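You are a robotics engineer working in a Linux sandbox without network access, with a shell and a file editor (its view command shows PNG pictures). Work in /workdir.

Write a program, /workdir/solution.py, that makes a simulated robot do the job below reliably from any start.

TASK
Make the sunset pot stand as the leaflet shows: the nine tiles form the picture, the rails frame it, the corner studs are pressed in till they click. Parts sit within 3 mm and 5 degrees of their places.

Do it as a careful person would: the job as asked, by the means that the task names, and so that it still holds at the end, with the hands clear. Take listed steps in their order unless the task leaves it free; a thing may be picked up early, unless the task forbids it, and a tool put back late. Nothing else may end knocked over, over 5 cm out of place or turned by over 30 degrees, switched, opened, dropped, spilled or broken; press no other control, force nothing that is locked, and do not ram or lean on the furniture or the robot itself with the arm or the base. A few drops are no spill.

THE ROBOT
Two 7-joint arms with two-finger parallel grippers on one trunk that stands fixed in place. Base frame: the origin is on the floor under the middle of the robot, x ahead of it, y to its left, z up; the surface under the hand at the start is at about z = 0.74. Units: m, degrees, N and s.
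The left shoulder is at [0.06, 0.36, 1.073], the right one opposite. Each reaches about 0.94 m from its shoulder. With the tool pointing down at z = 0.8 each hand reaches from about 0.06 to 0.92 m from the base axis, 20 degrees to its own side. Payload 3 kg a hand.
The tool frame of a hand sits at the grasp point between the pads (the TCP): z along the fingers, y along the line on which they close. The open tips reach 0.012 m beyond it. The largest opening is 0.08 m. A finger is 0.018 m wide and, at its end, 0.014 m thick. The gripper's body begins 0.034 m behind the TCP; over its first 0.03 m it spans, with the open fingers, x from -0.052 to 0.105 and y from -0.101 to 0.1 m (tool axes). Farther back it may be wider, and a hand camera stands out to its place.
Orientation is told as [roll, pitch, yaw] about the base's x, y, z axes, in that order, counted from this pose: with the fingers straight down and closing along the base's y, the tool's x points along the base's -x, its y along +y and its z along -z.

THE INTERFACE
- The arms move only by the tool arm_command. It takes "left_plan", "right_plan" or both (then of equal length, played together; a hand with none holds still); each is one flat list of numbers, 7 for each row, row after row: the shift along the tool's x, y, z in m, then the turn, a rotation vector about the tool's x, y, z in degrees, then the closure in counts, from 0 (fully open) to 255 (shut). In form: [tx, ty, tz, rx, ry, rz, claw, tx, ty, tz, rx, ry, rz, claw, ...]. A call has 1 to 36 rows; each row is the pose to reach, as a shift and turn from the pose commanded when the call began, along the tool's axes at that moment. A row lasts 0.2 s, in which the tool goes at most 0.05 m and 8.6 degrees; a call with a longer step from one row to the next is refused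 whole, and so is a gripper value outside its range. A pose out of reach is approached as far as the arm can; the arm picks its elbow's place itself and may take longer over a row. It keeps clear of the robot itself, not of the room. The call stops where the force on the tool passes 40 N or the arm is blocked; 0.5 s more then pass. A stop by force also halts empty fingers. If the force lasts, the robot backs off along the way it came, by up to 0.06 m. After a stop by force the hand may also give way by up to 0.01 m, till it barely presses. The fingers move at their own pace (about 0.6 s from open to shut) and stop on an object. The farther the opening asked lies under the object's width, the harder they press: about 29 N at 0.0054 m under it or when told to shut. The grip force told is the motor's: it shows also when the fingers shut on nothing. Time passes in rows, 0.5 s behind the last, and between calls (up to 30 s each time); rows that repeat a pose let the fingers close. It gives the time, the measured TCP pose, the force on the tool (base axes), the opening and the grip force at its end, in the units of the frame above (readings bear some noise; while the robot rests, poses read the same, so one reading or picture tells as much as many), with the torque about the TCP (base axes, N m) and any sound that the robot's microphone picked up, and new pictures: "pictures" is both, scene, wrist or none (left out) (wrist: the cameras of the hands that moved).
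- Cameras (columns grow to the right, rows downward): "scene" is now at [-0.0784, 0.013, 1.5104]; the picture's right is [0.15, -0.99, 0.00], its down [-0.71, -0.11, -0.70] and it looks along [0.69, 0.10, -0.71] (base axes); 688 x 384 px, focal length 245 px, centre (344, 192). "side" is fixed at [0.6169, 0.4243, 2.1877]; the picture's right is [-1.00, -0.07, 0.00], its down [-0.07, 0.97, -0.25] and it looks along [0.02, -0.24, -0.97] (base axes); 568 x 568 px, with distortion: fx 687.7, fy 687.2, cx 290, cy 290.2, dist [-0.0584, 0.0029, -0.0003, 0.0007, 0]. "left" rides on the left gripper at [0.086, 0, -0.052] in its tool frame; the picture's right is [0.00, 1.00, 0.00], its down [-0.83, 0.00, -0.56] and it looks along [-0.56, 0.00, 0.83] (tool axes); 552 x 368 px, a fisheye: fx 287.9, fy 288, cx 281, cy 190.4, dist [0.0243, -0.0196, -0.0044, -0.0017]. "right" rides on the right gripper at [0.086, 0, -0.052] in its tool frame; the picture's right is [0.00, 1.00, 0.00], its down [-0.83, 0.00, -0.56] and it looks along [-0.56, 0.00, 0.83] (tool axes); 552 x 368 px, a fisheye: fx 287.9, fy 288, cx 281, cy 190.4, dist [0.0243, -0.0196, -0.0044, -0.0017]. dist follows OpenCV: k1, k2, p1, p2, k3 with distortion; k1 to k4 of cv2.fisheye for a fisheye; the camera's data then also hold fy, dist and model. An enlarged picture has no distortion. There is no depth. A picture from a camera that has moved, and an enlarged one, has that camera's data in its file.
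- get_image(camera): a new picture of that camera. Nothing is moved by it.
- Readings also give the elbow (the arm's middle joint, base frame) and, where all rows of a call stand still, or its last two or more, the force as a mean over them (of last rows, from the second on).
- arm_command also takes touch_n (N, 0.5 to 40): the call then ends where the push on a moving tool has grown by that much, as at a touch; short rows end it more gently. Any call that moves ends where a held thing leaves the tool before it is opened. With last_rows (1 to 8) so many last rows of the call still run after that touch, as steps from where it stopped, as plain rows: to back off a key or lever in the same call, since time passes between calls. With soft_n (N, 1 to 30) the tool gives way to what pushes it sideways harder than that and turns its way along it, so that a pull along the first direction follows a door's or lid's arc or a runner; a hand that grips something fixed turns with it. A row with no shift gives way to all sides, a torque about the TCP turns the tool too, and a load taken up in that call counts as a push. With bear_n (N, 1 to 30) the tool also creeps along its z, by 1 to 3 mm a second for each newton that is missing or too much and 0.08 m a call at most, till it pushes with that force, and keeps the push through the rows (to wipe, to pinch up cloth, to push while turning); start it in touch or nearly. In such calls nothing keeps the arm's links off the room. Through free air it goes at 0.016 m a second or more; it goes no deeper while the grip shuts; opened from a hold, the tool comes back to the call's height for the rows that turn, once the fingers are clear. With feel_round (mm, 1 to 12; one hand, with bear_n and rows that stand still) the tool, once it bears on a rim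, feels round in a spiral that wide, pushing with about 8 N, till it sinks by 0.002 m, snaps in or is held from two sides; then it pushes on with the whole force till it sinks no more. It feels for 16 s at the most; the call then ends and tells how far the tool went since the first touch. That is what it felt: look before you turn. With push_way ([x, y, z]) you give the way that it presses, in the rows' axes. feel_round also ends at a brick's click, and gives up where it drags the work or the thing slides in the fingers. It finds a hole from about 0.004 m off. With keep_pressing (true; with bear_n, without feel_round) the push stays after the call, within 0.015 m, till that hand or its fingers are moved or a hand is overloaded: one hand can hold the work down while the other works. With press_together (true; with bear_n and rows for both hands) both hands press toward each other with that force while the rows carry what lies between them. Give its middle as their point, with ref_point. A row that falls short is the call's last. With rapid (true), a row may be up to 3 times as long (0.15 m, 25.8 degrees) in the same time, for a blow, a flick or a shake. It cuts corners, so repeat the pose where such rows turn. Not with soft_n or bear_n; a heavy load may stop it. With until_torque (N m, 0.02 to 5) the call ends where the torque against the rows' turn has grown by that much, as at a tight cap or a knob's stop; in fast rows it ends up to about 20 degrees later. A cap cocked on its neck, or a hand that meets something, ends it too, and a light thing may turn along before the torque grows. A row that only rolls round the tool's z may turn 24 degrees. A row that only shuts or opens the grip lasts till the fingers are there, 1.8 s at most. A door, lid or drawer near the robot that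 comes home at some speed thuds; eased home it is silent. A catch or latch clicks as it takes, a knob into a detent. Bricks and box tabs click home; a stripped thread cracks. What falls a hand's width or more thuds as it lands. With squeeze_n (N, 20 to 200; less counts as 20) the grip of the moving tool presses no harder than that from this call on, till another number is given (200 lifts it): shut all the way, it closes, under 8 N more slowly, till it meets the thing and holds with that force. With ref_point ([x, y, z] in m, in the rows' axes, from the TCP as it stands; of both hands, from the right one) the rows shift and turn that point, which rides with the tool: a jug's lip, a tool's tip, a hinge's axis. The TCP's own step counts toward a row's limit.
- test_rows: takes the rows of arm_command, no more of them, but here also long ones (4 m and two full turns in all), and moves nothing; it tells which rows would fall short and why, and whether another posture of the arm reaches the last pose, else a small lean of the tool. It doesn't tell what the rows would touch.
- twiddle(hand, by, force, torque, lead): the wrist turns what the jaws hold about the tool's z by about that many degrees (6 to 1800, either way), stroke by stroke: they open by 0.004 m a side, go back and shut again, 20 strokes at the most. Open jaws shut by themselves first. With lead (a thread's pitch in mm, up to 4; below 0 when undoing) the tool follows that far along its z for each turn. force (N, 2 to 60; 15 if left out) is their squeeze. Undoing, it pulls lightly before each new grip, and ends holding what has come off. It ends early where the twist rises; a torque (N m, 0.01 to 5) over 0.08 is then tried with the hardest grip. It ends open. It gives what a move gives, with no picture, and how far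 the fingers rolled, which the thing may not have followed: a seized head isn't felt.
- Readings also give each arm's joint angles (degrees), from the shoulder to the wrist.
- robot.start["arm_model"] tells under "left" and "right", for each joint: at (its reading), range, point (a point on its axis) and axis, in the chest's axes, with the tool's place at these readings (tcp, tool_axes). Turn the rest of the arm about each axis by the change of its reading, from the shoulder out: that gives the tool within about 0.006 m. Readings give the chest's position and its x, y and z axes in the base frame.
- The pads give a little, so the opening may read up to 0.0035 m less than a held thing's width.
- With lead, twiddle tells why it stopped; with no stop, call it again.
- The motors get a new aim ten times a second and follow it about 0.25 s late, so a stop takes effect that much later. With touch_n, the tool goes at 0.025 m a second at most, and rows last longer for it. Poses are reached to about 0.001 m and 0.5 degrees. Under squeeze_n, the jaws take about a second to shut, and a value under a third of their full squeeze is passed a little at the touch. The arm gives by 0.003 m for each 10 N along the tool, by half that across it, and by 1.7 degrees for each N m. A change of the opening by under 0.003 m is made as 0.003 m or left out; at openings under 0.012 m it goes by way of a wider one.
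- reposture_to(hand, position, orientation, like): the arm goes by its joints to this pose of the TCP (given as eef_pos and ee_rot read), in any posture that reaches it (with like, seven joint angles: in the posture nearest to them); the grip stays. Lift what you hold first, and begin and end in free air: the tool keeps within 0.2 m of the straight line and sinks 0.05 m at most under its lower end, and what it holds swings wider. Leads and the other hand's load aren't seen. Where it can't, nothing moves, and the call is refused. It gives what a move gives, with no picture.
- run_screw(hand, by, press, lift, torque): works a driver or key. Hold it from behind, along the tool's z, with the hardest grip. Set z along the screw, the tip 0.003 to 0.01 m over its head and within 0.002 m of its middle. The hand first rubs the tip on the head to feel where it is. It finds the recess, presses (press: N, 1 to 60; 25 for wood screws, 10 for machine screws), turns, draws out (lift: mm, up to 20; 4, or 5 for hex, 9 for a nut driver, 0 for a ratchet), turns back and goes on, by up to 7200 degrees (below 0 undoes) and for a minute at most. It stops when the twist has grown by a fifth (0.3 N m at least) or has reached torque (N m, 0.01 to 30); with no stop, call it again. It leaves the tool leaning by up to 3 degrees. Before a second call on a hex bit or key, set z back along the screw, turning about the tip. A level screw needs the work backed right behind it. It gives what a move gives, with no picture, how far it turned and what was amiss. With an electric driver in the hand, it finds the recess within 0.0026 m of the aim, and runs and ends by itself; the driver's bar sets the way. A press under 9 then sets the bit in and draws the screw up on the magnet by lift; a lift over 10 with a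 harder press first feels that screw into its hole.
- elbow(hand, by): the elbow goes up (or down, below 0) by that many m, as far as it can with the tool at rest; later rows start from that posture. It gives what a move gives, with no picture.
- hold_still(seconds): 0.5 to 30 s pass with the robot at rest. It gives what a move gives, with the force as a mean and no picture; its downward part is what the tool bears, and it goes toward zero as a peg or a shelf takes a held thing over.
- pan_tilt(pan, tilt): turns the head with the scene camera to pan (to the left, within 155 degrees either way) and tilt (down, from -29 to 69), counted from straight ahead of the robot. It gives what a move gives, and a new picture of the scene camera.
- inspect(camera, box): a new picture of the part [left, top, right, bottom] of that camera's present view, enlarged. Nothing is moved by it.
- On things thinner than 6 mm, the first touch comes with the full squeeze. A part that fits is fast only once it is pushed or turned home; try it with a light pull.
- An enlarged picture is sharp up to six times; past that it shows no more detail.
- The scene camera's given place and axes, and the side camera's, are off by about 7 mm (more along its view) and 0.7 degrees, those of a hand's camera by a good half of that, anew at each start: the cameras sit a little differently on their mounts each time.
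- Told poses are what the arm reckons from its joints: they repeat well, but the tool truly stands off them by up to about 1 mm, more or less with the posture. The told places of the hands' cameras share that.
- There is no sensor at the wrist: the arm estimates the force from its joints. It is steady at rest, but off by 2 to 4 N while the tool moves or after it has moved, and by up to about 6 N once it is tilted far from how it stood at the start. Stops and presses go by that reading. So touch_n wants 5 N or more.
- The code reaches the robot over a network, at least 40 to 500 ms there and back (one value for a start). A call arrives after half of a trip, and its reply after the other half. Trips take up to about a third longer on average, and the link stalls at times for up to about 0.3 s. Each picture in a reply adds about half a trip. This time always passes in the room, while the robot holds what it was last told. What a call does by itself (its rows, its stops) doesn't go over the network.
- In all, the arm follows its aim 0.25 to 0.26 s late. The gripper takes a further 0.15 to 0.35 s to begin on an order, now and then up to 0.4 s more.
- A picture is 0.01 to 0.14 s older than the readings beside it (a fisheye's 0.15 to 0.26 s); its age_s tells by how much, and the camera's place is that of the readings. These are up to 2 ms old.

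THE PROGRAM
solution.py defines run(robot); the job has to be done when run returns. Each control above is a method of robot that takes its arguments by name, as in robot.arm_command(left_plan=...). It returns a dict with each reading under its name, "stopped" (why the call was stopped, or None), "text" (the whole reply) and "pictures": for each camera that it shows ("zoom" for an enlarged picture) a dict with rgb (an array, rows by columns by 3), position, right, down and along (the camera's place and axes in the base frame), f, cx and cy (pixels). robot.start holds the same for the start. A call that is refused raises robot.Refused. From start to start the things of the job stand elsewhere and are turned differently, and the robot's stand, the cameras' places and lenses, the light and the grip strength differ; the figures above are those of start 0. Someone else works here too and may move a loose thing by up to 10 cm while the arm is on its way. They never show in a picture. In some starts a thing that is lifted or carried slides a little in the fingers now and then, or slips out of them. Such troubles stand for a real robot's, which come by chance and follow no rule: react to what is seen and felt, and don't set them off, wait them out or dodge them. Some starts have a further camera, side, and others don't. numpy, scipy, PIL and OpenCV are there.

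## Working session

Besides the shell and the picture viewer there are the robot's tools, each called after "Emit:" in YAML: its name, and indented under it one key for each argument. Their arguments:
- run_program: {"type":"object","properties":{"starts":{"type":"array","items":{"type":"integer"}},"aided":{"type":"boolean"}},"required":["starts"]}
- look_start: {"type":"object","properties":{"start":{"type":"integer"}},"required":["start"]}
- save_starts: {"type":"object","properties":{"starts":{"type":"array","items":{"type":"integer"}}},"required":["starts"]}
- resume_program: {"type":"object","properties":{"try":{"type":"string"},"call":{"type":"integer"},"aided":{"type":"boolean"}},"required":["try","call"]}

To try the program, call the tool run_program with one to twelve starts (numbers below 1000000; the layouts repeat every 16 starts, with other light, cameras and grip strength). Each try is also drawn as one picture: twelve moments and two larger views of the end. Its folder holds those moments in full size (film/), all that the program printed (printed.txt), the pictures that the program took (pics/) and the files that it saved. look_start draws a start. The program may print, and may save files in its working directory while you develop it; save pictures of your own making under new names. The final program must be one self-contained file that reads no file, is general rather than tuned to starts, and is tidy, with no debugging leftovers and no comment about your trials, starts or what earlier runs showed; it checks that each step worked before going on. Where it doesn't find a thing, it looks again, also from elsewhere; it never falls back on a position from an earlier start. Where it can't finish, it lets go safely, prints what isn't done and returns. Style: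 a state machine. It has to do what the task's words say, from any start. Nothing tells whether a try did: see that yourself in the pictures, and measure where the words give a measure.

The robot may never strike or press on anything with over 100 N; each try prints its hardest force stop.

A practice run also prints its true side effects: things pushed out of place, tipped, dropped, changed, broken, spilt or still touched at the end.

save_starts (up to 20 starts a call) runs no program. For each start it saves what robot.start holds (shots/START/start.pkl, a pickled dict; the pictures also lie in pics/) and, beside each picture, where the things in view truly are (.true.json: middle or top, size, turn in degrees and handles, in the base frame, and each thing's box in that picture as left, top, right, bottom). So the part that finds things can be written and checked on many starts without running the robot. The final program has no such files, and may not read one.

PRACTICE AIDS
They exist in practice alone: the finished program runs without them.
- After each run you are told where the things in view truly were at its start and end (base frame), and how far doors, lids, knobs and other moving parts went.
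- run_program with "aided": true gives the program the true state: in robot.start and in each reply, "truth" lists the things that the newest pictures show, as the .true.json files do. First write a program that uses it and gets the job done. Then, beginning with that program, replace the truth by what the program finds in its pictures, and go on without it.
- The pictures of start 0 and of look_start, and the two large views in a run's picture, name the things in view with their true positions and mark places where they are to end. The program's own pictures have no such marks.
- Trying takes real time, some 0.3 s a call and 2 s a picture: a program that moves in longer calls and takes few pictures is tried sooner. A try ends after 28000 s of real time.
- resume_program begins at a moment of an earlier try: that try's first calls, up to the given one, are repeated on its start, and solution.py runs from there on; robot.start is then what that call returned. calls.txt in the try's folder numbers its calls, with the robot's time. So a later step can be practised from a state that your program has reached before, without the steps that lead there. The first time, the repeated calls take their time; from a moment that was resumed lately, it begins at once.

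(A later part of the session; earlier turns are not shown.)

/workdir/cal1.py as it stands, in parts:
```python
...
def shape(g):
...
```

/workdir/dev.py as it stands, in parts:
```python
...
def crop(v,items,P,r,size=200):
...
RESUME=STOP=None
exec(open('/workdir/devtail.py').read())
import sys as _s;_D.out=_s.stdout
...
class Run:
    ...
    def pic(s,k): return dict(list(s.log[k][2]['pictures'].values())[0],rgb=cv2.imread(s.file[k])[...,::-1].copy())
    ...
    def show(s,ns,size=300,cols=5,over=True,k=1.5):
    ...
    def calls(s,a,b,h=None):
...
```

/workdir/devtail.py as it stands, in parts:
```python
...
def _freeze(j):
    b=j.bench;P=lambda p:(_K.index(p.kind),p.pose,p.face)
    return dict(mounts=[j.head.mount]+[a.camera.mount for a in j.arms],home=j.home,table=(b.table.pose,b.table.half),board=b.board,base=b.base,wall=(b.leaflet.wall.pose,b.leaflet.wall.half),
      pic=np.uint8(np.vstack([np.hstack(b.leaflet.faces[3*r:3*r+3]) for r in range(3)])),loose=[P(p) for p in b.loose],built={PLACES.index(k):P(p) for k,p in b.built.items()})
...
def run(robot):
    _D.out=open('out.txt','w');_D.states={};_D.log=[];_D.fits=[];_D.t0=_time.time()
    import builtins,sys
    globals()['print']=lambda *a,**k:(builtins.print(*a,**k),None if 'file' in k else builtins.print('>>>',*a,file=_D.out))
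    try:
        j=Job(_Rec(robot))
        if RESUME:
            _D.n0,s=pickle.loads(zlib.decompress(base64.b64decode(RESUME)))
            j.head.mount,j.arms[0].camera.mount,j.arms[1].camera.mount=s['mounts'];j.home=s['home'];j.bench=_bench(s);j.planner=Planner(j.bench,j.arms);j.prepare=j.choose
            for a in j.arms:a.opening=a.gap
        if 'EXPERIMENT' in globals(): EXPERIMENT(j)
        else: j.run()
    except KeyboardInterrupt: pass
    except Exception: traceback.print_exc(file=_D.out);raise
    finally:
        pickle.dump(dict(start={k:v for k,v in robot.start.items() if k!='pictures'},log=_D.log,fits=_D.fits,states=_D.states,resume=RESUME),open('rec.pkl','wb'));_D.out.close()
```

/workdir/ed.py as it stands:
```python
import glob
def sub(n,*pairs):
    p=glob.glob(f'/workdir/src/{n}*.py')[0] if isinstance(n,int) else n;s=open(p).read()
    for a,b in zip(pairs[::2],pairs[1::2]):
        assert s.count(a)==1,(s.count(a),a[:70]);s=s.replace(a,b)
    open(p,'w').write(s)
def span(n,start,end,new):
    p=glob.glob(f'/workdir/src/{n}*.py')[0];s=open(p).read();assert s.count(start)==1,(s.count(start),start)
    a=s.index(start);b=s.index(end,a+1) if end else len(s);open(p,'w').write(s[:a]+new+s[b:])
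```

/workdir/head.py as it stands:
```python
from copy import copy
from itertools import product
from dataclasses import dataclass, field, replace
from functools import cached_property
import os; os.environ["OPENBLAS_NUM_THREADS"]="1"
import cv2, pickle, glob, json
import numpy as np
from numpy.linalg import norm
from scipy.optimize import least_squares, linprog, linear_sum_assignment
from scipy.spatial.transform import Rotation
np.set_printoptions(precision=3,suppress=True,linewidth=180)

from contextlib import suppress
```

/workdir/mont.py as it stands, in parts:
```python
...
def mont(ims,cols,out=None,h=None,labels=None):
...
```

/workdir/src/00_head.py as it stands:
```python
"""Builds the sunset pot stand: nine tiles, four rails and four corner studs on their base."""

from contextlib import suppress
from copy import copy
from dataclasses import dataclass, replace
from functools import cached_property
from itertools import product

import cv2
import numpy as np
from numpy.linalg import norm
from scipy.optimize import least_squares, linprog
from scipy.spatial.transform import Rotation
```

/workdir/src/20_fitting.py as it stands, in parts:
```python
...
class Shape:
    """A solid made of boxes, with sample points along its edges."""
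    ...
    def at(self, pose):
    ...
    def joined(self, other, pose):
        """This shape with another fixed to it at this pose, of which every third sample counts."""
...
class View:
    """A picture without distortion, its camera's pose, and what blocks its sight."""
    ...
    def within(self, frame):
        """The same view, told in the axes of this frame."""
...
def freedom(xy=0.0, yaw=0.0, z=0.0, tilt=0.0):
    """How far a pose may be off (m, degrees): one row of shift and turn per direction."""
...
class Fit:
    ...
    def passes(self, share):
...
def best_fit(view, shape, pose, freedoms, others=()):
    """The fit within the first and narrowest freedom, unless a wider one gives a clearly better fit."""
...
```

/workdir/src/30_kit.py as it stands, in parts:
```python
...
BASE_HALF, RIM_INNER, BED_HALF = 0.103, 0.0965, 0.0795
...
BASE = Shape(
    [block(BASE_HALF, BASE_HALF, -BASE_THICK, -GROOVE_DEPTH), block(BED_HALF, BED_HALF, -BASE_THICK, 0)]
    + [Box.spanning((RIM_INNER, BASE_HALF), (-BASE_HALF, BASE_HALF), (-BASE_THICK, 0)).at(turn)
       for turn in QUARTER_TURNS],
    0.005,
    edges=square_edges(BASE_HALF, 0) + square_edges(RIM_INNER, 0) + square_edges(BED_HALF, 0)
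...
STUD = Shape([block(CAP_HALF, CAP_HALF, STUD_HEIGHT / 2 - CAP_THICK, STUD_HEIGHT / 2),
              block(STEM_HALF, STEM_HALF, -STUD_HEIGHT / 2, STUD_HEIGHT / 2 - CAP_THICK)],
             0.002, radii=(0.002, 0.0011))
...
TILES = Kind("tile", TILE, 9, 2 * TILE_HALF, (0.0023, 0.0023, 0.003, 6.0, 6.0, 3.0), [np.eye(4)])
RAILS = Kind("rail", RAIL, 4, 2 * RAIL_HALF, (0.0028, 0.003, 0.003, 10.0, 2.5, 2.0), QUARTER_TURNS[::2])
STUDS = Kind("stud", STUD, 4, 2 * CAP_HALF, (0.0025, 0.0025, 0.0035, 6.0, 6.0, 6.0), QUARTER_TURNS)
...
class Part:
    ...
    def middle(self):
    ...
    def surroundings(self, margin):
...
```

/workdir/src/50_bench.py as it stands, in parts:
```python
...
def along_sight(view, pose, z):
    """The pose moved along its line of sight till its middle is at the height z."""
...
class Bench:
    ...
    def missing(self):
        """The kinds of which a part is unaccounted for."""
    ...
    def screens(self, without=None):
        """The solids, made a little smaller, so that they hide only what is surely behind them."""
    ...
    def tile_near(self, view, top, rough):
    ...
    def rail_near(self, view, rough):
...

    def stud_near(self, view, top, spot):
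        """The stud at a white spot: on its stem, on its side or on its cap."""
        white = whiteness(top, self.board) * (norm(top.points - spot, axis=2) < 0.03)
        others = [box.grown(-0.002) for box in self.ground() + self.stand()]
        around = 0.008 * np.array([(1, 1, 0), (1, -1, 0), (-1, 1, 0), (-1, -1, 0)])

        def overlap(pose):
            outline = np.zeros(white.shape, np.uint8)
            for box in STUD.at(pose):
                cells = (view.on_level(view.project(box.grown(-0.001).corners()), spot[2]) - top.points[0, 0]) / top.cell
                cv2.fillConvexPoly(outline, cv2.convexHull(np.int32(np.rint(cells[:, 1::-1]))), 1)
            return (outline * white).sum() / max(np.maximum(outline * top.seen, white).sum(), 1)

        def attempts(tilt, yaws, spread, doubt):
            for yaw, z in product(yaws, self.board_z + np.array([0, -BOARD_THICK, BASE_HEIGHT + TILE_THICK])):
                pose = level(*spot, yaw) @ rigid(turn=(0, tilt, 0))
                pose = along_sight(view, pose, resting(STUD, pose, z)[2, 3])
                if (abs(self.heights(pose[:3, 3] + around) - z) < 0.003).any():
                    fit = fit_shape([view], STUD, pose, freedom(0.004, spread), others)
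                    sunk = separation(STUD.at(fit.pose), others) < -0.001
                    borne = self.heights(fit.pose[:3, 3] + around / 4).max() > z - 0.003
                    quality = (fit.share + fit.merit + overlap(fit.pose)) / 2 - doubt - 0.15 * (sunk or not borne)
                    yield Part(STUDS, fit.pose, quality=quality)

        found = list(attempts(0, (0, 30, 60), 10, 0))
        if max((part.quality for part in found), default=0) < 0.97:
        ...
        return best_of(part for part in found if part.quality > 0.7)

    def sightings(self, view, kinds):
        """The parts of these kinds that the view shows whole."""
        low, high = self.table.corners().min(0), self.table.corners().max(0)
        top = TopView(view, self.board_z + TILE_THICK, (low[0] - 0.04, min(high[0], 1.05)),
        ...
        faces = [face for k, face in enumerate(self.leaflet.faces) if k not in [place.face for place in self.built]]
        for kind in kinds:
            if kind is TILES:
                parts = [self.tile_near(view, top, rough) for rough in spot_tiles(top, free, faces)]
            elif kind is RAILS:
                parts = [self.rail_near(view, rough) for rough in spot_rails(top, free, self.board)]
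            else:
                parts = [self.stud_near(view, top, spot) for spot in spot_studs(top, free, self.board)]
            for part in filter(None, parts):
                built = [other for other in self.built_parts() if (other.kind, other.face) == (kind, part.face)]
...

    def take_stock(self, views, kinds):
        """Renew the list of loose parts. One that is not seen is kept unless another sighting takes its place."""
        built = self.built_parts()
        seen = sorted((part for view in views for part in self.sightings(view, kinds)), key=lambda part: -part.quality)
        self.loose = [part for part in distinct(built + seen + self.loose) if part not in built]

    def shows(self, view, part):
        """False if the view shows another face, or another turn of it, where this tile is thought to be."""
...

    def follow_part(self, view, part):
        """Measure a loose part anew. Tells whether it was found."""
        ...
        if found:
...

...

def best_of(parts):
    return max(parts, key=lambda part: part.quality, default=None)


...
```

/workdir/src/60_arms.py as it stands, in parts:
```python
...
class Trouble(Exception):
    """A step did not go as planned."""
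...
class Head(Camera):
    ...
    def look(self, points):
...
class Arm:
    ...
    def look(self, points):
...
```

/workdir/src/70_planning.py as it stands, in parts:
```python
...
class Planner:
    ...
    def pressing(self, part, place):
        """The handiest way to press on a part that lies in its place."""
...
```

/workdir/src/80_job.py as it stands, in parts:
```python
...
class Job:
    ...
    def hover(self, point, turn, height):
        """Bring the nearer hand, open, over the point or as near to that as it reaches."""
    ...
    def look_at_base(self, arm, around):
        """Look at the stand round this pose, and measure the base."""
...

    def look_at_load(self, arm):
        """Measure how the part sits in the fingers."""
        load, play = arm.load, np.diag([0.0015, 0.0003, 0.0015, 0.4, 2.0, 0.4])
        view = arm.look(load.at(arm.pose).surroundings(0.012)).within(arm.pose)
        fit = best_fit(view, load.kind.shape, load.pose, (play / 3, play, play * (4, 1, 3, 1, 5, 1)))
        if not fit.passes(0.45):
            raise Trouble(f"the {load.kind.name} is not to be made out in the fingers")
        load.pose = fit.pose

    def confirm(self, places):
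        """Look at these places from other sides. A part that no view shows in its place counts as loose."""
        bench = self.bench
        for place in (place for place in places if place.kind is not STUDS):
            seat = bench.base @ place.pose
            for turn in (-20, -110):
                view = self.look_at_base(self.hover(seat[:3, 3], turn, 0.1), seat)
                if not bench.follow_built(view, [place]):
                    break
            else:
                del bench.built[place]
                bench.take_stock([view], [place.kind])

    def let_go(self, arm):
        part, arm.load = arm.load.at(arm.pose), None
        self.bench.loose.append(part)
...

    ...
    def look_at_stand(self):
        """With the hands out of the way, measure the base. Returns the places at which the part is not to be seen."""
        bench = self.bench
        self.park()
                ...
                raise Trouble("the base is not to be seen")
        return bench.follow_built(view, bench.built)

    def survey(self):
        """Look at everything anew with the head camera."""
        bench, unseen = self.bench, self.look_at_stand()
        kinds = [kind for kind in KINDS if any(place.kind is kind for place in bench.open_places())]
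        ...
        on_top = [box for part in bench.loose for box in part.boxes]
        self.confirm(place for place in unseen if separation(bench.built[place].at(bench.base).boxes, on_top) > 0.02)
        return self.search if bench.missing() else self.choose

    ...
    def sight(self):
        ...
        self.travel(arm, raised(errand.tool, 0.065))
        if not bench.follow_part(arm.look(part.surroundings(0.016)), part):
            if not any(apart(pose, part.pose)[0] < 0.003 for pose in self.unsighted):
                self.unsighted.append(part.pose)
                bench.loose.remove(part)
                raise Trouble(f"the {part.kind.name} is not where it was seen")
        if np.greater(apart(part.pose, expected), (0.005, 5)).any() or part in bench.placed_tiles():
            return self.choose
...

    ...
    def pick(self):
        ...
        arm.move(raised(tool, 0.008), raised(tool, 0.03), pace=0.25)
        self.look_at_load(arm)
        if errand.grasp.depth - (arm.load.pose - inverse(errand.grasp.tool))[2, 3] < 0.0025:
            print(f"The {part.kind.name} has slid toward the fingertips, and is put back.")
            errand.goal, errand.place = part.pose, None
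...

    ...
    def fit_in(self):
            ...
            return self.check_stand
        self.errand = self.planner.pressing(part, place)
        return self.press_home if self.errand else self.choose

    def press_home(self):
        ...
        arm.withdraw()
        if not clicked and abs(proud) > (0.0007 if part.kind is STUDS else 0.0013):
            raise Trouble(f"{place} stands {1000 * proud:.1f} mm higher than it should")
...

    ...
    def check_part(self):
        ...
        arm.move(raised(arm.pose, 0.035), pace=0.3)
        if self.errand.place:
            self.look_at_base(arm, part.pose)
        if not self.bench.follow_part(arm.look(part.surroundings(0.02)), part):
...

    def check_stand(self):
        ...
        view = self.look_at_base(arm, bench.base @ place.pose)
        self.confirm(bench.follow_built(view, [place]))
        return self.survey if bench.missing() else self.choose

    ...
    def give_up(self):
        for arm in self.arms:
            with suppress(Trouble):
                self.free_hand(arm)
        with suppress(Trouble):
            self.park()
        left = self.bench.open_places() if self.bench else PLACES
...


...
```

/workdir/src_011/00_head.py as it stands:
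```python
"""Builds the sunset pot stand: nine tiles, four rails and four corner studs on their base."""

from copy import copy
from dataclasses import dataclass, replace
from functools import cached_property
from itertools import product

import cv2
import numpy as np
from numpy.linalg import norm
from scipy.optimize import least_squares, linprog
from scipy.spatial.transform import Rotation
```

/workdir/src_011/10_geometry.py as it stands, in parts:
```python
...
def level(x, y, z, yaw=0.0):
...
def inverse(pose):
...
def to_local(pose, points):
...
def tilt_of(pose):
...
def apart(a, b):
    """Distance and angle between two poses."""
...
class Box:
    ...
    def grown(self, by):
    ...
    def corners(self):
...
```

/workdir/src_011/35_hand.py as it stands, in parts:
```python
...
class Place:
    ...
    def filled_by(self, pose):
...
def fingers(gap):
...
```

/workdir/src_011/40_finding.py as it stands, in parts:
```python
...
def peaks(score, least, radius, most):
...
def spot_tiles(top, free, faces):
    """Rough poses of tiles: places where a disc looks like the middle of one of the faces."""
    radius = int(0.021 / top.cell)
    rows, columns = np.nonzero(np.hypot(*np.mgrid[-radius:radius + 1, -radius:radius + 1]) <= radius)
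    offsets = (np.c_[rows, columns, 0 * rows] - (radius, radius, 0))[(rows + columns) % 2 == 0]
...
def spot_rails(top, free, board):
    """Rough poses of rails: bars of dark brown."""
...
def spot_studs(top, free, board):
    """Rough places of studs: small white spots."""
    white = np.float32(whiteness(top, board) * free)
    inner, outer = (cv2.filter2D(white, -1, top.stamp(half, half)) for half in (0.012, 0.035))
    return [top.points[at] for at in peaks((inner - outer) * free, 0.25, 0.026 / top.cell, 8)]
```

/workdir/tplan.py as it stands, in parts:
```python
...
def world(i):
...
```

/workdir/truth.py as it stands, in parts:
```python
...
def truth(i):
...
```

```bash
cd /workdir && echo "bench_of=_bench" >> dev.py && sed -i 's/_bench(/bench_of(/g' tbase.py && python3 tbase.py 012_start33 | sed -E 's/ +/ /g'
```

```text
9 l 0 old [685.7 149.3 763.5 -0.7] new [685.7 149.3 763.5 -0.7] 0.94 0.91 534 ref [0. 0. 0. 0.] 0.94 sp [0. 0.] wrong 0.62 0.32
12 l 0 old [685.2 149.5 763.6 -0.7] new [685.2 149.5 763.6 -0.7] 0.85 0.62 298 ref [0. 0. 0. 0.] 0.85 sp [0. 0.] wrong 0.86 0.00
18 l 1 old [685.4 149.7 763.4 -0.7] new [685.3 149.7 763.4 -0.7] 0.96 0.92 224 ref [0.1 0. 0. 0. ] 0.98 sp [0. 0.] wrong 0.34 0.19
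24 l 2 old [685.6 149.4 763.6 -0.7] new [685.6 149.5 763.6 -0.7] 0.90 0.84 256 ref [0. 0. 0. 0.] 0.96 sp [0. 0.] wrong 0.46 0.10
30 l 3 old [685.3 149.3 763.5 -0.8] new [685.3 149.3 763.5 -0.7] 0.98 0.97 442 ref [ 0. 0. 0. -0.1] 0.99 sp [6.5 0. ] wrong 0.63 0.21
36 l 4 old [685.2 149.6 763.5 -0.8] new [685.2 149.6 763.5 -0.8] 0.90 0.91 293 ref [0. 0. 0. 0.] 0.96 sp [0. 0.] wrong 0.43 0.03
42 l 5 old [685. 150.1 763.6 -0.7] new [685.5 149.9 763.2 -0.7] 0.87 0.85 283 ref [-0.1 0.1 0.1 0. ] 0.91 sp [0. 0.] wrong 0.42 0.09
51 l 7 old [685.6 149.5 763.8 -0.7] new [685.6 149.5 763.8 -0.7] 0.91 0.90 651 ref [0. 0. 0. 0.] 0.97 sp [0. 0.] wrong 0.46 0.18
57 l 8 old [685.2 149. 763.8 -0.8] new [685.1 149. 763.7 -0.7] 0.90 0.90 499 ref [ 0.1 0. 0. -0.1] 0.97 sp [0. 0.] wrong 0.46 0.17
65 l 8 old [685.3 149.5 763.5 -0.7] new [685.3 149.5 763.6 -0.7] 0.92 0.92 385 ref [ 0. 0. -0.1 0. ] 0.96 sp [0. 0.] wrong 0.45 0.28
67 l 9 old [685.5 149.6 763.4 -0.7] new [685.5 149.6 763.4 -0.7] 0.92 0.90 734 ref [0. 0. 0. 0.] 0.97 sp [0. 0.] wrong 0.56 0.32
71 l 9 old [686.8 149.8 762.5 -0.7] new [684.7 149.5 763.7 -0.7] 0.89 0.82 353 ref [0. 0. 0. 0.] 0.85 sp [0. 0.] wrong 0.52 0.23
73 l 10 old [685.5 149.5 763.9 -0.7] new [685.4 149.6 763.9 -0.8] 0.89 0.88 663 ref [ 0.1 -0.1 0. 0.1] 0.97 sp [0. 0.] wrong 0.51 0.24
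77 r 10 old [686.2 147.3 763.4 -1.2] new [685.8 147.3 762.1 -1.2] 0.86 0.78 340 ref [0.1 0. 0.1 0. ] 0.89 sp [0. 0.] wrong 0.56 0.25
79 s 10 old [685.5 148.2 763.2 -1.2] new [685.3 148.1 763.4 -1.2] 0.79 0.79 835 ref [ 0.1 0.1 -0.1 0. ] 0.91 sp [0. 0.] wrong 0.45 0.19
91 l 11 old [685.5 149.2 763.6 -0.7] new [685.5 149.3 763.6 -0.7] 0.91 0.89 635 ref [0. 0. 0. 0.] 0.98 sp [0. 0.] wrong 0.49 0.30
95 r 11 old [684.5 148.1 763.1 -1.6] new [686.8 147.8 762.1 -1.5] 0.81 0.79 358 ref [ 0. -0.2 -0.3 -0.1] 0.92 sp [0. 0.] wrong 0.51 0.26
100 r 11 old [685.4 147.6 763.5 -1.5] new [687.1 147.1 761.9 -1.6] 0.84 0.80 299 ref [ 0. 0. -0.1 0. ] 0.86 sp [0. 0.] wrong 0.57 0.04
102 r 12 old [687. 148. 762.4 -1.5] new [687. 148.1 762.2 -1.5] 0.83 0.81 618 ref [ 0.1 -0.1 0.1 0. ] 0.93 sp [0. 0.] wrong 0.49 0.22
106 l 12 old [685.6 147.7 762.6 -0.8] new [685.3 150.1 763.9 -0.8] 0.79 0.73 300 ref [0. 0.4 0.1 0. ] 0.95 sp [0.1 0.1] wrong 0.61 0.07
108 l 13 old [685.4 149.6 763.4 -0.7] new [685.2 149.6 763.5 -0.7] 0.71 0.66 309 ref [0.2 0. 0.1 0. ] 0.97 sp [0. 0.] wrong 0.32 0.18
112 l 13 old [685.4 149.6 763.4 -0.7] new [685.2 149.8 763.9 -0.7] 0.85 0.82 299 ref [0.1 0. 0. 0. ] 0.96 sp [0. 0.] wrong 0.28 0.15
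114 l 14 old [685.5 153.4 763.2 -0.8] new [685. 149.6 763.7 -0.7] 0.78 0.70 265 ref [ 0. 0.1 0. -0.1] 0.90 sp [0. 0.2] wrong 0.35 0.24
118 l 14 old [685.6 149.3 763.6 -0.8] new [685.5 149.4 763.6 -0.8] 0.86 0.86 311 ref [ 0.1 -0.1 0.1 0. ] 0.85 sp [0. 0.] wrong 0.27 0.10
120 l 15 old [685.6 149.1 763.6 -0.8] new [685.1 148.9 764. -0.9] 0.72 0.69 245 ref [0. 0.1 0. 0.1] 0.88 sp [0. 0.] wrong 0.33 0.19
124 r 15 old [687.3 146.7 763. -1.6] new [687.2 147.1 762.3 -1.6] 0.80 0.81 331 ref [-0.1 -0.1 0. 0. ] 0.89 sp [0. 0.] wrong 0.34 0.20
126 r 16 old [687.3 146. 762.9 -1.6] new [687.4 146. 762.5 -1.7] 0.80 0.77 260 ref [0. 0. 0. 0.1] 1.00 sp [0.1 0. ] wrong 0.42 0.29
136 l 17 old [686. 148. 762.3 -0.8] new [685.5 149.9 764.1 -0.7] 0.76 0.72 181 ref [0. 0. 0. 0.] 0.33 sp [0. 0.] wrong 0.48 0.20
138 l 17 old [679.5 149.1 762.3 -0.9] new [686. 149.1 763.8 -0.8] 0.80 0.79 501 ref [ 0. 0. 0.1 -0.1] 0.83 sp [0. 0.] wrong 0.45 0.30
140 s 17 old [680.6 148.4 762.7 -1. ] new [685.9 148.4 762.8 -1.2] 0.69 0.69 831 ref [-0.4 -0.1 0. 0.1] 0.74 sp [14.2 13.1] wrong 0.34 0.17
159 l 17 old [680.4 149.4 762.7 -0.8] new [685.6 149.3 763.9 -0.8] 0.74 0.64 567 ref [ 1. -0.1 0.2 0. ] 0.98 sp [0. 0.1] wrong 0.49 0.24
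160 s 17 old [685.6 148.4 762.8 -1.2] new [685.8 148.4 762.8 -1.2] 0.66 0.66 831 ref [-0.4 0. 0. 0.1] 0.72 sp [0.1 0. ] wrong 0.31 0.17
168 s 17 old [685.5 147.9 763.6 -1.2] new [685.7 148. 763.3 -1.2] 0.66 0.68 831 ref [-0.3 -0.2 0.2 0. ] 0.72 sp [ 0. 11.8] wrong 0.31 0.17
184 s 17 old [685.3 147.8 764. -1.2] new [685.9 148. 763.2 -1.2] 0.66 0.67 831 ref [-0.4 -0.2 0.2 0. ] 0.71 sp [0.1 0.1] wrong 0.32 0.16
198 s 17 old [685.2 148.2 763.5 -1.2] new [685.9 148.4 762.9 -1.2] 0.67 0.65 831 ref [-0.5 -0.1 -0.1 0. ] 0.73 sp [0.1 0.1] wrong 0.31 0.17
214 s 17 old [685.4 148.2 763.3 -1.2] new [685.8 148.4 762.8 -1.2] 0.66 0.65 831 ref [-0.4 -0.1 0. 0.1] 0.73 sp [0. 0.] wrong 0.32 0.17
```

```bash
cd /workdir && grep -n -A32 '^\[459\]' runs/012_start23/out.txt | cut -c1-170 | tail -32; python3 - <<'E'
from dev import *
r=Run('012_start23');r.calls(468,481,'right');r.show([128,129,130,131,132],400,5,k=0)
E
```

```text
271:[459] t=847 real=798 sight carry right stud None at [ 680.49 -281.73  763.23] tilt 0 lean 0 depth 0.0075 open 0.040 cost 0.5 -> the near left stud
272-    part #126 d [-0.54  0.34 -0.1 ] r [-0.17 -0.24  0.19] s 0.74 w 0.72 m 0.45 n 86
273-[461] t=852 real=801 pick 
274-    look_at_load #127 d [-0.94 -0.02  1.2 ] r [-0.03  0.16  0.01] s 0.77 w 0.56 m 0.46 n 61
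275-[466] t=860 real=808 fit_in 
276-    base #128 d [-0.16 -1.18 -0.06] r [ 0.    0.   -0.05] s 0.68 w 0.61 m 0.41 n 85
277-    look_at_load #129 d [ 0.42  0.02 -0.43] r [-0.05 -0.07  0.05] s 0.79 w 0.22 m 0.53 n 61
278->>> In the step fit_in: the stud is not to be made out in the fingers.
279-[470] t=866 real=816 recover 
280-[471] t=868 real=818 set_down 
281-    look_at_load #130 d [-0.    0.06  1.34] r [-0.01  0.2   0.06] s 0.79 w 0.33 m 0.49 n 61
282-[477] t=878 real=827 check_part 
283-    part #131 d [-0.84 -0.08 -0.09] r [ 0.14 -0.3  -0.15] s 0.74 w 0.66 m 0.44 n 86
284-[479] t=880 real=829 choose 
285-[479] t=880 real=829 sight carry right stud None at [547.25 -64.58 752.69] tilt 0 lean 0 depth 0.0075 open 0.040 cost 0.6 -> the near left stud
286-    part #132 d [ 0.88 -1.28  1.69] r [1.63 0.12 4.03] s 0.36 w 0.24 m 0.28 n 94
287->>> In the step sight: the stud is not where it was seen.
288-[481] t=882 real=831 recover 
289-[481] t=882 real=831 survey 
290-    base #133 d [0.3  0.81 0.34] r [0.   0.   0.05] s 0.92 w 0.81 m 0.65 n 231
291-    check the near rail #143 d [-0.16  2.01  0.  ] r [ 0.    0.   -0.14] s 0.74 w 0.64 m 0.54 n 146
292-[486] t=886 real=844 choose 
293-[486] t=886 real=844 sight carry right stud None at [547.38 -64.51 752.69] tilt 0 lean 0 depth 0.0075 open 0.040 cost 0.6 -> the near left stud
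294-    part #148 d [ 0.6  -1.5   0.93] r [-2.71  0.48 -0.54] s 0.28 w 0.21 m 0.21 n 87
295-[489] t=903 real=852 pick 
296-    look_at_load #149 d [17.19  0.29  0.29] r [-0.46 -8.52  0.48] s 0.41 w 0.15 m 0.22 n 75
297->>> In the step pick: the stud is not to be made out in the fingers.
298-[494] t=910 real=858 recover 
299-[495] t=912 real=859 set_down 
300-    look_at_load #150 d [-0.35  0.08 -0.32] r [0.   0.87 0.05] s 0.31 w 0.22 m 0.19 n 61
301->>> In the step set_down: the stud is not to be made out in the fingers.
302-[497] t=916 real=864 recover 
468 arm_com 6 {} [0.5938, 0.1927, 0.8146] [-1.2, -1.3, -1.2] 0.0248 42.9  
469 inspect 0 {'camera': 'right'} None None None None  
470 arm_com 4 {} [0.5939, 0.1924, 0.8342] [-1.1, 0.6, -1.8] 0.0248 42.5  
471 arm_com 9 {} [0.5974, -0.0335, 0.8126] [-1.3, 0.2, -2.0] 0.0248 41.1  
472 inspect 0 {'camera': 'right'} None None None None  
473 arm_com 2 {} [0.5968, -0.0328, 0.8029] [-1.3, -0.2, -1.1] 0.0248 41.7  
474 arm_com 9 {'touch_n': 7} [0.597, -0.0328, 0.783] [-0.5, 0.1, -0.6] 0.0248 40.8  
475 arm_com 2 {} [0.597, -0.0328, 0.7831] [-0.5, 0.0, -0.5] 0.0328 0.0  
476 arm_com 4 {} [0.5969, -0.0331, 0.8123] [-1.2, 0.9, -1.6] 0.0328 0.0  
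477 arm_com 4 {} [0.5967, -0.0331, 0.848] [-0.8, -0.3, -1.1] 0.0799 0.0  
478 inspect 0 {'camera': 'right'} None None None None  
479 arm_com 5 {} [0.5475, -0.0644, 0.8356] [-1.4, 0.4, -1.6] 0.0799 0.1  
480 inspect 0 {'camera': 'right'} None None None None  
```

View /workdir/v/m.png

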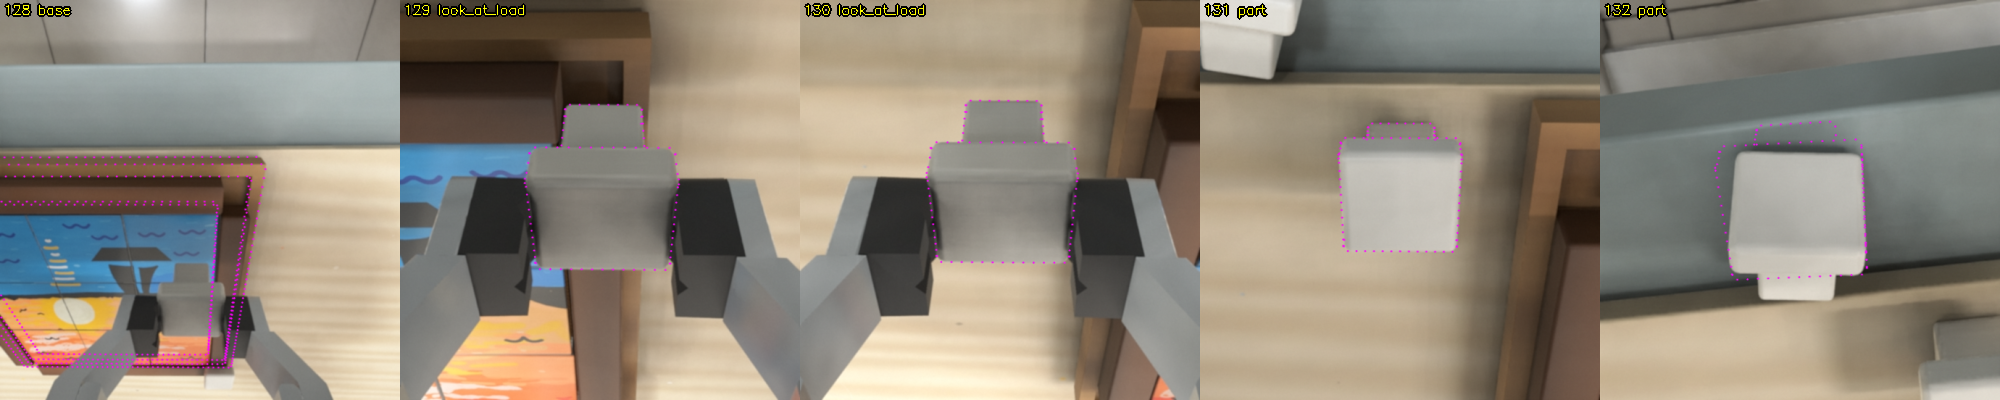

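```bash
cd /workdir && cat tplan.py | head -70; cat truth.py; python3 - <<'E'
from dev import *
for t in truth(11): print(t)
E
ls runs/007_start27 runs/007_start27/pics
```

```text
from dev import *
import sys,time
NAMES='gull cloud flock shore sail sun bow stern wave'.split()
def mkarm(n,s):
    a=Arm.__new__(Arm);a.name,a.side=n,s;a.shoulder=np.array([.06,.36*s,1.073])
    a.link=Link.__new__(Link);a.link.readings={n+'_eef_pos':[.42,.48*s,1],n+'_ee_rot':[0,0,0]};return a
ARMS=[mkarm('left',1),mkarm('right',-1)]
def world(i):
    tp,th,bo,wp,wh,B,parts=pickle.load(open(f'v/bench{i if i!=10 else 0}.pkl','rb'))
    lf=Leaflet.__new__(Leaflet);lf.wall=Box(wp,wh);be=Bench(Box(tp,th),bo,lf,B)
    for t in truth(i):
        k={'tile':TILES,'rail':RAILS,'stud':STUDS}[t['name'].split()[1]];pose=level(*t['centre'],t['yaw']+90*(k is TILES))
        if t['tilt']>2:
            c=[nudged(pose,(0,0,0),t['tilt']*np.array([np.cos(a),np.sin(a),0])) for a in np.radians(range(0,360,3))]
            pose=max(c,key=lambda p:separation(k.shape.at(p),be.ground()))
            if k is STUDS: pose=min((p for n,p,f in parts if n=='stud'),key=lambda p:norm(p[:3,3]-t['centre']))
        be.loose.append(Part(k,pose,NAMES.index(t['name'].split()[0]) if k is TILES else None))
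    for n,p,f in parts:
        if n=='stud' and p[0,3]<.93 and all(norm(p[:3,3]-q.middle)>.025 for q in be.loose) and len(be.loose)<17: be.loose.append(Part(STUDS,p))
    return be
def d(e):
    t=e.part.pose@e.grasp.tool
    return f"{e.arm.name[0]}{norm(lean_of(t)):.0f}/{e.grasp.depth*1e3:.0f}/{e.cost:.1f}"

def plan(be,verbose=False):
    j=Job.__new__(Job);j.bench=be;j.arms=ARMS;j.planner=Planner(be,ARMS);j.home=be.base.copy();out=[];worst=0
    for k in range(45):
        t=time.time()
        try: st=j.choose()
        except Trouble as e: out.append('FAIL '+str(e)+str([(p.middle,round(tilt_of(p.pose))) for p in be.loose if p.kind is be.open_places()[0].kind]));break
        worst=max(worst,time.time()-t)
        if st==j.inspect: break
        if st==j.fetch_base: be.base=j.site;continue
        e=j.errand
        if e.place: e.part.pose=e.goal;be.build_in(e.place,e.part)
        if not e.place or e.cost>3.3: out.append(e.part.kind.name[0]+{'carry':':','drag':'~'}.get(e.manner,'*')+d(e)+'>'*(not e.place))
        if verbose: print(e.manner,e.part.kind.name,e.part.middle,d(e),e.place or e.goal[:3,3])
        e.part.pose=e.goal
    else: out.append('LOOP')
    return f'{worst:.0f}s '+' '.join(out)
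if __name__=='__main__':
  for i in map(int,sys.argv[1:]) if sys.argv[1:] else range(16):
    t0=time.time();o=plan(world(i));print(i,f'{time.time()-t0:.0f}s',o,flush=True)
import json,glob
def truth(i):
    out={}
    for f in sorted(glob.glob(f'shots/{i}/pics/*.true.json')):
        for t in json.load(open(f))['things']:
            out[(t['name'],tuple(t.get('centre',t.get('top',[]))))]=t
    return list(out.values())
if __name__=='__main__':
  for i in range(16):
    T=truth(i)
    print('==',i,len(T), set(k for t in T for k in t)-{'name','centre','size','yaw','tilt','foot_top_z','box'})
    print('; '.join(f"{t['name'].split()[0][:5]} {t['centre'][0]*1000:.0f},{t['centre'][1]*1000:.0f},{t['centre'][2]*1000:.0f} y{t['yaw']:.0f}"+(f" T{t['tilt']}" if t['tilt'] else '') for t in sorted(T,key=lambda t:t['name'][::-1])))
{'name': 'gull tile', 'centre': [0.744, 0.427, 0.745], 'size': [0.052, 0.052, 0.01], 'yaw': 0.0, 'tilt': 0, 'foot_top_z': [0.74, 0.75], 'box': [117, 254, 136, 268]}
{'name': 'cloud tile', 'centre': [0.612, 0.207, 0.755], 'size': [0.052, 0.052, 0.01], 'yaw': 129.0, 'tilt': 0, 'foot_top_z': [0.75, 0.76], 'box': [173, 317, 198, 338]}
{'name': 'flock tile', 'centre': [0.603, -0.048, 0.755], 'size': [0.052, 0.052, 0.01], 'yaw': -160.0, 'tilt': 0, 'foot_top_z': [0.75, 0.76], 'box': [263, 338, 285, 360]}
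{'name': 'shore tile', 'centre': [0.59, 0.331, 0.755], 'size': [0.052, 0.052, 0.01], 'yaw': 10.0, 'tilt': 0, 'foot_top_z': [0.75, 0.76], 'box': [131, 314, 151, 333]}
{'name': 'sail tile', 'centre': [0.859, 0.142, 0.755], 'size': [0.052, 0.052, 0.01], 'yaw': 15.0, 'tilt': 0, 'foot_top_z': [0.75, 0.76], 'box': [219, 237, 239, 255]}
{'name': 'sun tile', 'centre': [0.748, 0.115, 0.755], 'size': [0.052, 0.052, 0.01], 'yaw': -2.0, 'tilt': 0, 'foot_top_z': [0.75, 0.76], 'box': [218, 274, 240, 296]}
{'name': 'bow tile', 'centre': [0.75, 0.275, 0.755], 'size': [0.052, 0.052, 0.01], 'yaw': 103.0, 'tilt': 0, 'foot_top_z': [0.75, 0.76], 'box': [165, 263, 184, 282]}
{'name': 'stern tile', 'centre': [0.622, 0.063, 0.755], 'size': [0.052, 0.052, 0.01], 'yaw': 51.0, 'tilt': 0, 'foot_top_z': [0.75, 0.76], 'box': [223, 321, 249, 347]}
{'name': 'wave tile', 'centre': [0.859, 0.233, 0.755], 'size': [0.052, 0.052, 0.01], 'yaw': 2.0, 'tilt': 0, 'foot_top_z': [0.75, 0.76], 'box': [187, 229, 209, 250]}
{'name': 'frame rail', 'centre': [0.928, -0.287, 0.748], 'size': [0.157, 0.016, 0.016], 'yaw': -86.0, 'tilt': 90, 'foot_top_z': [0.74, 0.756], 'box': [353, 248, 408, 262]}
{'name': 'frame rail', 'centre': [0.795, -0.262, 0.758], 'size': [0.157, 0.016, 0.016], 'yaw': 0.0, 'tilt': 0, 'foot_top_z': [0.75, 0.766], 'box': [355, 270, 372, 326]}
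{'name': 'frame rail', 'centre': [0.795, -0.314, 0.758], 'size': [0.157, 0.016, 0.016], 'yaw': 0.0, 'tilt': 0, 'foot_top_z': [0.75, 0.766], 'box': [374, 275, 390, 330]}
{'name': 'frame rail', 'centre': [0.756, -0.366, 0.758], 'size': [0.157, 0.016, 0.016], 'yaw': 0.0, 'tilt': 0, 'foot_top_z': [0.75, 0.766], 'box': [389, 292, 406, 348]}
{'name': 'corner stud', 'centre': [0.581, -0.169, 0.763], 'size': [0.026, 0.026, 0.026], 'yaw': -122.0, 'tilt': 0, 'foot_top_z': [0.75, 0.775], 'box': [309, 360, 322, 374]}
{'name': 'corner stud', 'centre': [0.598, -0.34, 0.763], 'size': [0.026, 0.026, 0.026], 'yaw': -172.0, 'tilt': 0, 'foot_top_z': [0.75, 0.775], 'box': [373, 369, 384, 380]}
{'name': 'corner stud', 'centre': [0.582, -0.397, 0.763], 'size': [0.026, 0.026, 0.026], 'yaw': 128.0, 'tilt': 0, 'foot_top_z': [0.75, 0.775], 'box': [392, 379, 405, 389]}
runs/007_start27:
calls.txt
film
film.png
log.pkl
out.txt
pics
printed.txt
solution.py

runs/007_start27/pics:
000_left.json
000_left.png
000_right.json
000_right.png
000_scene.json
000_scene.png
000_side.json
000_side.png
004_scene.json
004_scene.png
005_zoom.json
005_zoom.png
006_zoom.json
006_zoom.png
007_zoom.json
007_zoom.png
008_zoom.json
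008_zoom.png
009_zoom.json
009_zoom.png
```

```bash
cd /workdir && python3 - <<'E'
from tplan import *
be=world(11)
print('board',be.board[:3,3],'table',be.table.corners().min(0),be.table.corners().max(0),'wall',be.leaflet.wall.corners())
ims=[cv2.imread('runs/007_start27/pics/004_scene.png'),cv2.imread('runs/007_start27/pics/007_zoom.png')]
mont([cv2.resize(i,None,fx=1.3,fy=1.3) for i in ims],2,'v/m.png')
E
```

```text
board [ 0.745 -0.05   0.75 ] table [ 0.52  -0.508  0.7  ] [1.245 0.576 0.74 ] wall [[ 0.96  -0.237  0.731]
 [ 1.091 -0.241  1.012]
 [ 0.97   0.185  0.731]
 [ 1.101  0.182  1.012]
 [ 1.05  -0.24   0.689]
 [ 1.181 -0.243  0.97 ]
 [ 1.061  0.183  0.689]
 [ 1.192  0.18   0.97 ]]
```

View /workdir/v/m.png

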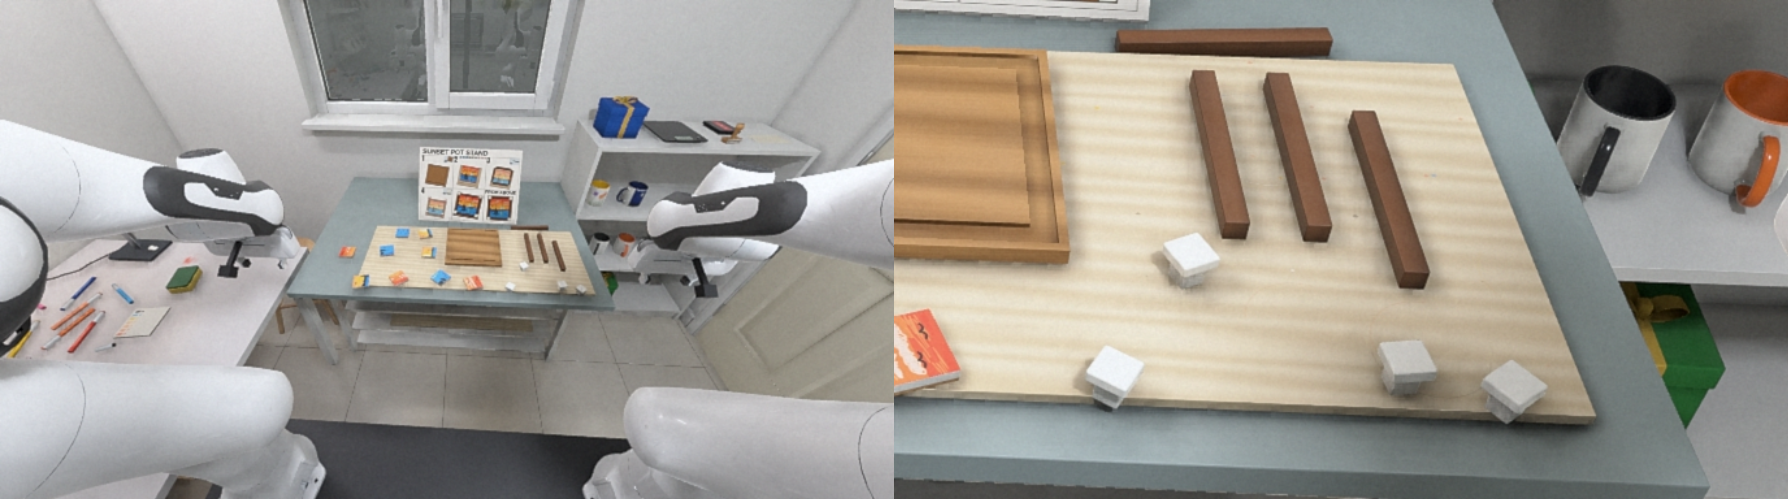

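```bash
cd /workdir
python3 - <<'E'
from ed import *
span(50,'    def follow_part(','def best_of(','''    def on_stand(self, part):
        return (abs(to_local(self.base, part.middle)[:2]) < BASE_HALF).all()

    def follow_part(self, view, part):
        """Measure a loose part anew. Tells whether it was found."""
        narrow = freedom(0.002, 2.5) if self.on_stand(part) else freedom(0.002, 2.5, 0.001, 1)
        fit = best_fit(view, part.kind.shape, part.pose, (narrow, freedom(0.005, 6, 0.002, 5)), self.screens(part))
        found = fit.passes(0.55) and self.shows(view, replace(part, pose=fit.pose))
        if found:
            part.pose = fit.pose
        return found

    def follow_base(self, view, guess=None):
        """Measure the base anew, by its own edges and those of the parts built in. Tells whether it was found."""
        stand = reduce(lambda shape, part: shape.joined(part.kind.shape, part.pose), self.built.values(), BASE)
        covers = [box.grown(0.001) for part in self.loose for box in part.boxes]
        freedoms = freedom(0.0015, 0.6, 0.0006), freedom(0.005, 2, 0.0006)
        fit = best_fit(view, stand, self.base if guess is None else guess, freedoms, covers)
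        if fit.passes(0.55):
            for part in filter(self.on_stand, self.loose):
                part.pose = fit.pose @ inverse(self.base) @ part.pose
            self.base = fit.pose
        return fit.passes(0.55)

    def follow_built(self, view, place):
        """Measure the part that was built in at this place. Tells whether it was found."""
        view, part = view.within(self.base), self.built[place]
        covers = [box.at(inverse(self.base)) for other in self.loose for box in other.boxes]
        covers += [box.grown(-0.0005) for other in self.built.values() if other is not part for box in other.boxes]
        fit = best_fit(view, part.kind.shape, place.seat(part.pose), (freedom(0.0007, 0.7), freedom(0.003, 3)), covers)
        found = fit.passes(0.58) and self.shows(view, replace(part, pose=fit.pose))
        if found:
            part.pose = fit.pose
        return found

    def doubtful(self, view, places):
        """Those of the places at which the view does not show the part lying as it should."""
        return [place for place in places if not (self.follow_built(view, place) and place.filled_by(self.built[place].pose))]


''')
sub('/workdir/src/00_head.py','import cached_property','import cached_property, reduce')
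sub(50,'''    def sightings(self, view, kinds):
        """The parts of these kinds that the view shows whole."""
''','''    def sightings(self, view, kinds, hints):
        """The parts of these kinds that the view shows whole. Hints are further rough poses to try."""
''',
'''        for kind in kinds:
            if kind is TILES:
                parts = [self.tile_near(view, top, rough) for rough in spot_tiles(top, free, faces)]
            elif kind is RAILS:
                parts = [self.rail_near(view, rough) for rough in spot_rails(top, free, self.board)]
            else:
                parts = [self.stud_near(view, top, spot) for spot in spot_studs(top, free, self.board)]
''','''        for kind in kinds:
            if kind is TILES:
                parts = [self.tile_near(view, top, rough) for rough in (*spot_tiles(top, free, faces), *hints)]
            elif kind is RAILS:
                parts = [self.rail_near(view, rough) for rough in (*spot_rails(top, free, self.board), *hints)]
            else:
                parts = [self.stud_near(view, top, rough) for rough in (*spot_studs(top, free, self.board), *hints)]
''',
'''    def stud_near(self, view, top, spot):
        """The stud at a white spot: on its stem, on its side or on its cap."""
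''','''    def stud_near(self, view, top, rough):
        """The stud near a rough pose: on its stem, on its side or on its cap."""
        spot = along_sight(view, rough, top.points[0, 0, 2])[:3, 3]
''',
'''def take_stock(self, views, kinds):''','''def take_stock(self, views, kinds, hints=()):''',
'''        seen = sorted((part for view in views for part in self.sightings(view, kinds)), key=lambda part: -part.quality)
''','''        seen = [part for view in views for part in self.sightings(view, kinds, hints)]
        seen.sort(key=lambda part: -part.quality)
''')
sub(40,'''"""Rough places of studs: small white spots."""''','''"""Rough poses of studs: small white spots."""''',
'return [top.points[at] for at in peaks((inner','return [level(*top.points[at]) for at in peaks((inner',
'''    radius = int(0.021 / top.cell)
    rows''','''    if not faces:
        return []
    radius = int(0.021 / top.cell)
    rows''')
span(80,'    def look_at_load(','    def let_go(','''    def look_at_load(self, arm):
        """Measure how the part sits in the fingers."""
        load, play = arm.load, np.diag([0.0015, 0.0003, 0.0015, 0.4, 2.0, 0.4])
        view = arm.look(load.at(arm.pose).surroundings(0.012)).within(arm.pose)
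        fit = best_fit(view, load.kind.shape, load.pose, (play / 3, play, play * (4, 1, 3, 1, 5, 1)))
        if not fit.passes(0.5):
            raise Trouble(f"the {load.kind.name} is not to be made out in the fingers")
        load.pose = fit.pose

    def confirm(self, places):
        """Look at these places from close by, and from a second side if the part does not seem to lie right."""
        bench = self.bench
        for place in (place for place in places if place.kind is not STUDS):
            seat, found = bench.base @ place.pose, False
            for turn in (-20, -110):
                view = self.look_at_base(self.hover(seat[:3, 3], turn, 0.1), seat)
                found |= bench.follow_built(view, place)
                if found and place.filled_by(bench.built[place].pose):
                    break
            if not found:
                del bench.built[place]
                bench.take_stock([view], [place.kind])

''')
sub(80,'''Returns the places at which the part is not to be seen."""
        bench = self.bench''','''Returns the places at which the part seems amiss."""
        bench = self.bench''',
'return bench.follow_built(view, bench.built)','return bench.doubtful(view, bench.built)',
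'self.confirm(bench.follow_built(view, [place]))','self.confirm(bench.doubtful(view, [place]))',
'bench, unseen = self.bench, self.look_at_stand()','bench, amiss = self.bench, self.look_at_stand()','for place in unseen if','for place in amiss if',
'''        if not bench.follow_part(arm.look(part.surroundings(0.016)), part):
            if not any(apart(pose, part.pose)[0] < 0.003 for pose in self.unsighted):
                self.unsighted.append(part.pose)
                bench.loose.remove(part)
                raise Trouble(f"the {part.kind.name} is not where it was seen")
''','''        if bench.on_stand(part):
            self.look_at_base(arm, part.pose)
        if not bench.follow_part(arm.look(part.surroundings(0.016)), part):
            self.unsighted.append(part.pose)
            if sum(apart(pose, part.pose)[0] < 0.003 for pose in self.unsighted) < 3:
                bench.loose.remove(part)
                bench.take_stock([arm.look(part.surroundings(0.06))], [part.kind], [part.pose])
                if bench.missing():
                    raise Trouble(f"the {part.kind.name} is not where it was seen")
                return self.choose
''',
'''0.03))
        self.look_at_load(arm)
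        tool = errand.goal''','''0.03))
        with suppress(Trouble):
            self.look_at_load(arm)
        tool = errand.goal''',
'''        self.errand = self.planner.pressing(part, place)
        return self.press_home if self.errand else self.choose
''','''        self.errand = self.planner.pressing(part, place)
        return self.press_home if self.errand and self.errand.arm is arm else self.choose
''',
'if not clicked and abs(proud) > (0.0007 if part.kind is STUDS else 0.0013):','if not clicked and not -0.003 < proud < (0.0007 if part.kind is STUDS else 0.0013):',
'''        if self.errand.place:
            self.look_at_base(arm, part.pose)''','''        if self.bench.on_stand(part):
            self.look_at_base(arm, part.pose)''')
sub('/workdir/devtail.py',"mounts=[j.head.mount]+","skews=[a.skew for a in j.arms],mounts=[j.head.mount]+","for a in j.arms:a.opening=a.gap","for a,k in zip(j.arms,s['skews']):a.opening=a.gap;a.skew=k")
E
python3 - <<'E'
from dev import *
r=Run('012_start23');b=bench_of(r.states[479]);v=r.view(132)
p=min(b.loose,key=lambda p:p.middle[0]);b.loose.remove(p)
b.take_stock([v],[STUDS],[p.pose])
for p in b.loose: print(p.middle,tilt_of(p.pose),p.quality)
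# why did the head take it as upright
b=bench_of(r.states[479]);ims=[]
for k in range(482,486):
    if k in r.file:
        v=View(r.pic(k),r.states[479]['mounts'][0])
        for p in b.sightings(v,[STUDS],()):
            print(k,p.middle,tilt_of(p.pose),p.quality);ims.append(crop(v,[(STUD,p.pose)],p.middle,.04,300))
mont(ims,5,'v/m.png')
E
```

```text
[ 0.561 -0.068  0.751] 72.0 1.2217615266565396
[ 0.871 -0.266  0.763] 0.0 0.0
[ 0.597 -0.033  0.763] 0.37492952147427894 0.0
482 [ 0.597 -0.032  0.763] 0.0 0.9456970456242562
484 [ 0.597 -0.032  0.763] 0.0 1.0547399452076323
484 [ 0.547 -0.065  0.753] 0.0 1.0398513276405907
485 [ 0.547 -0.065  0.753] 0.0 1.0100667683580131
485 [ 0.597 -0.032  0.763] 0.0 1.077072477539199
485 [ 0.871 -0.266  0.763] 0.0 1.0100076835181926
```

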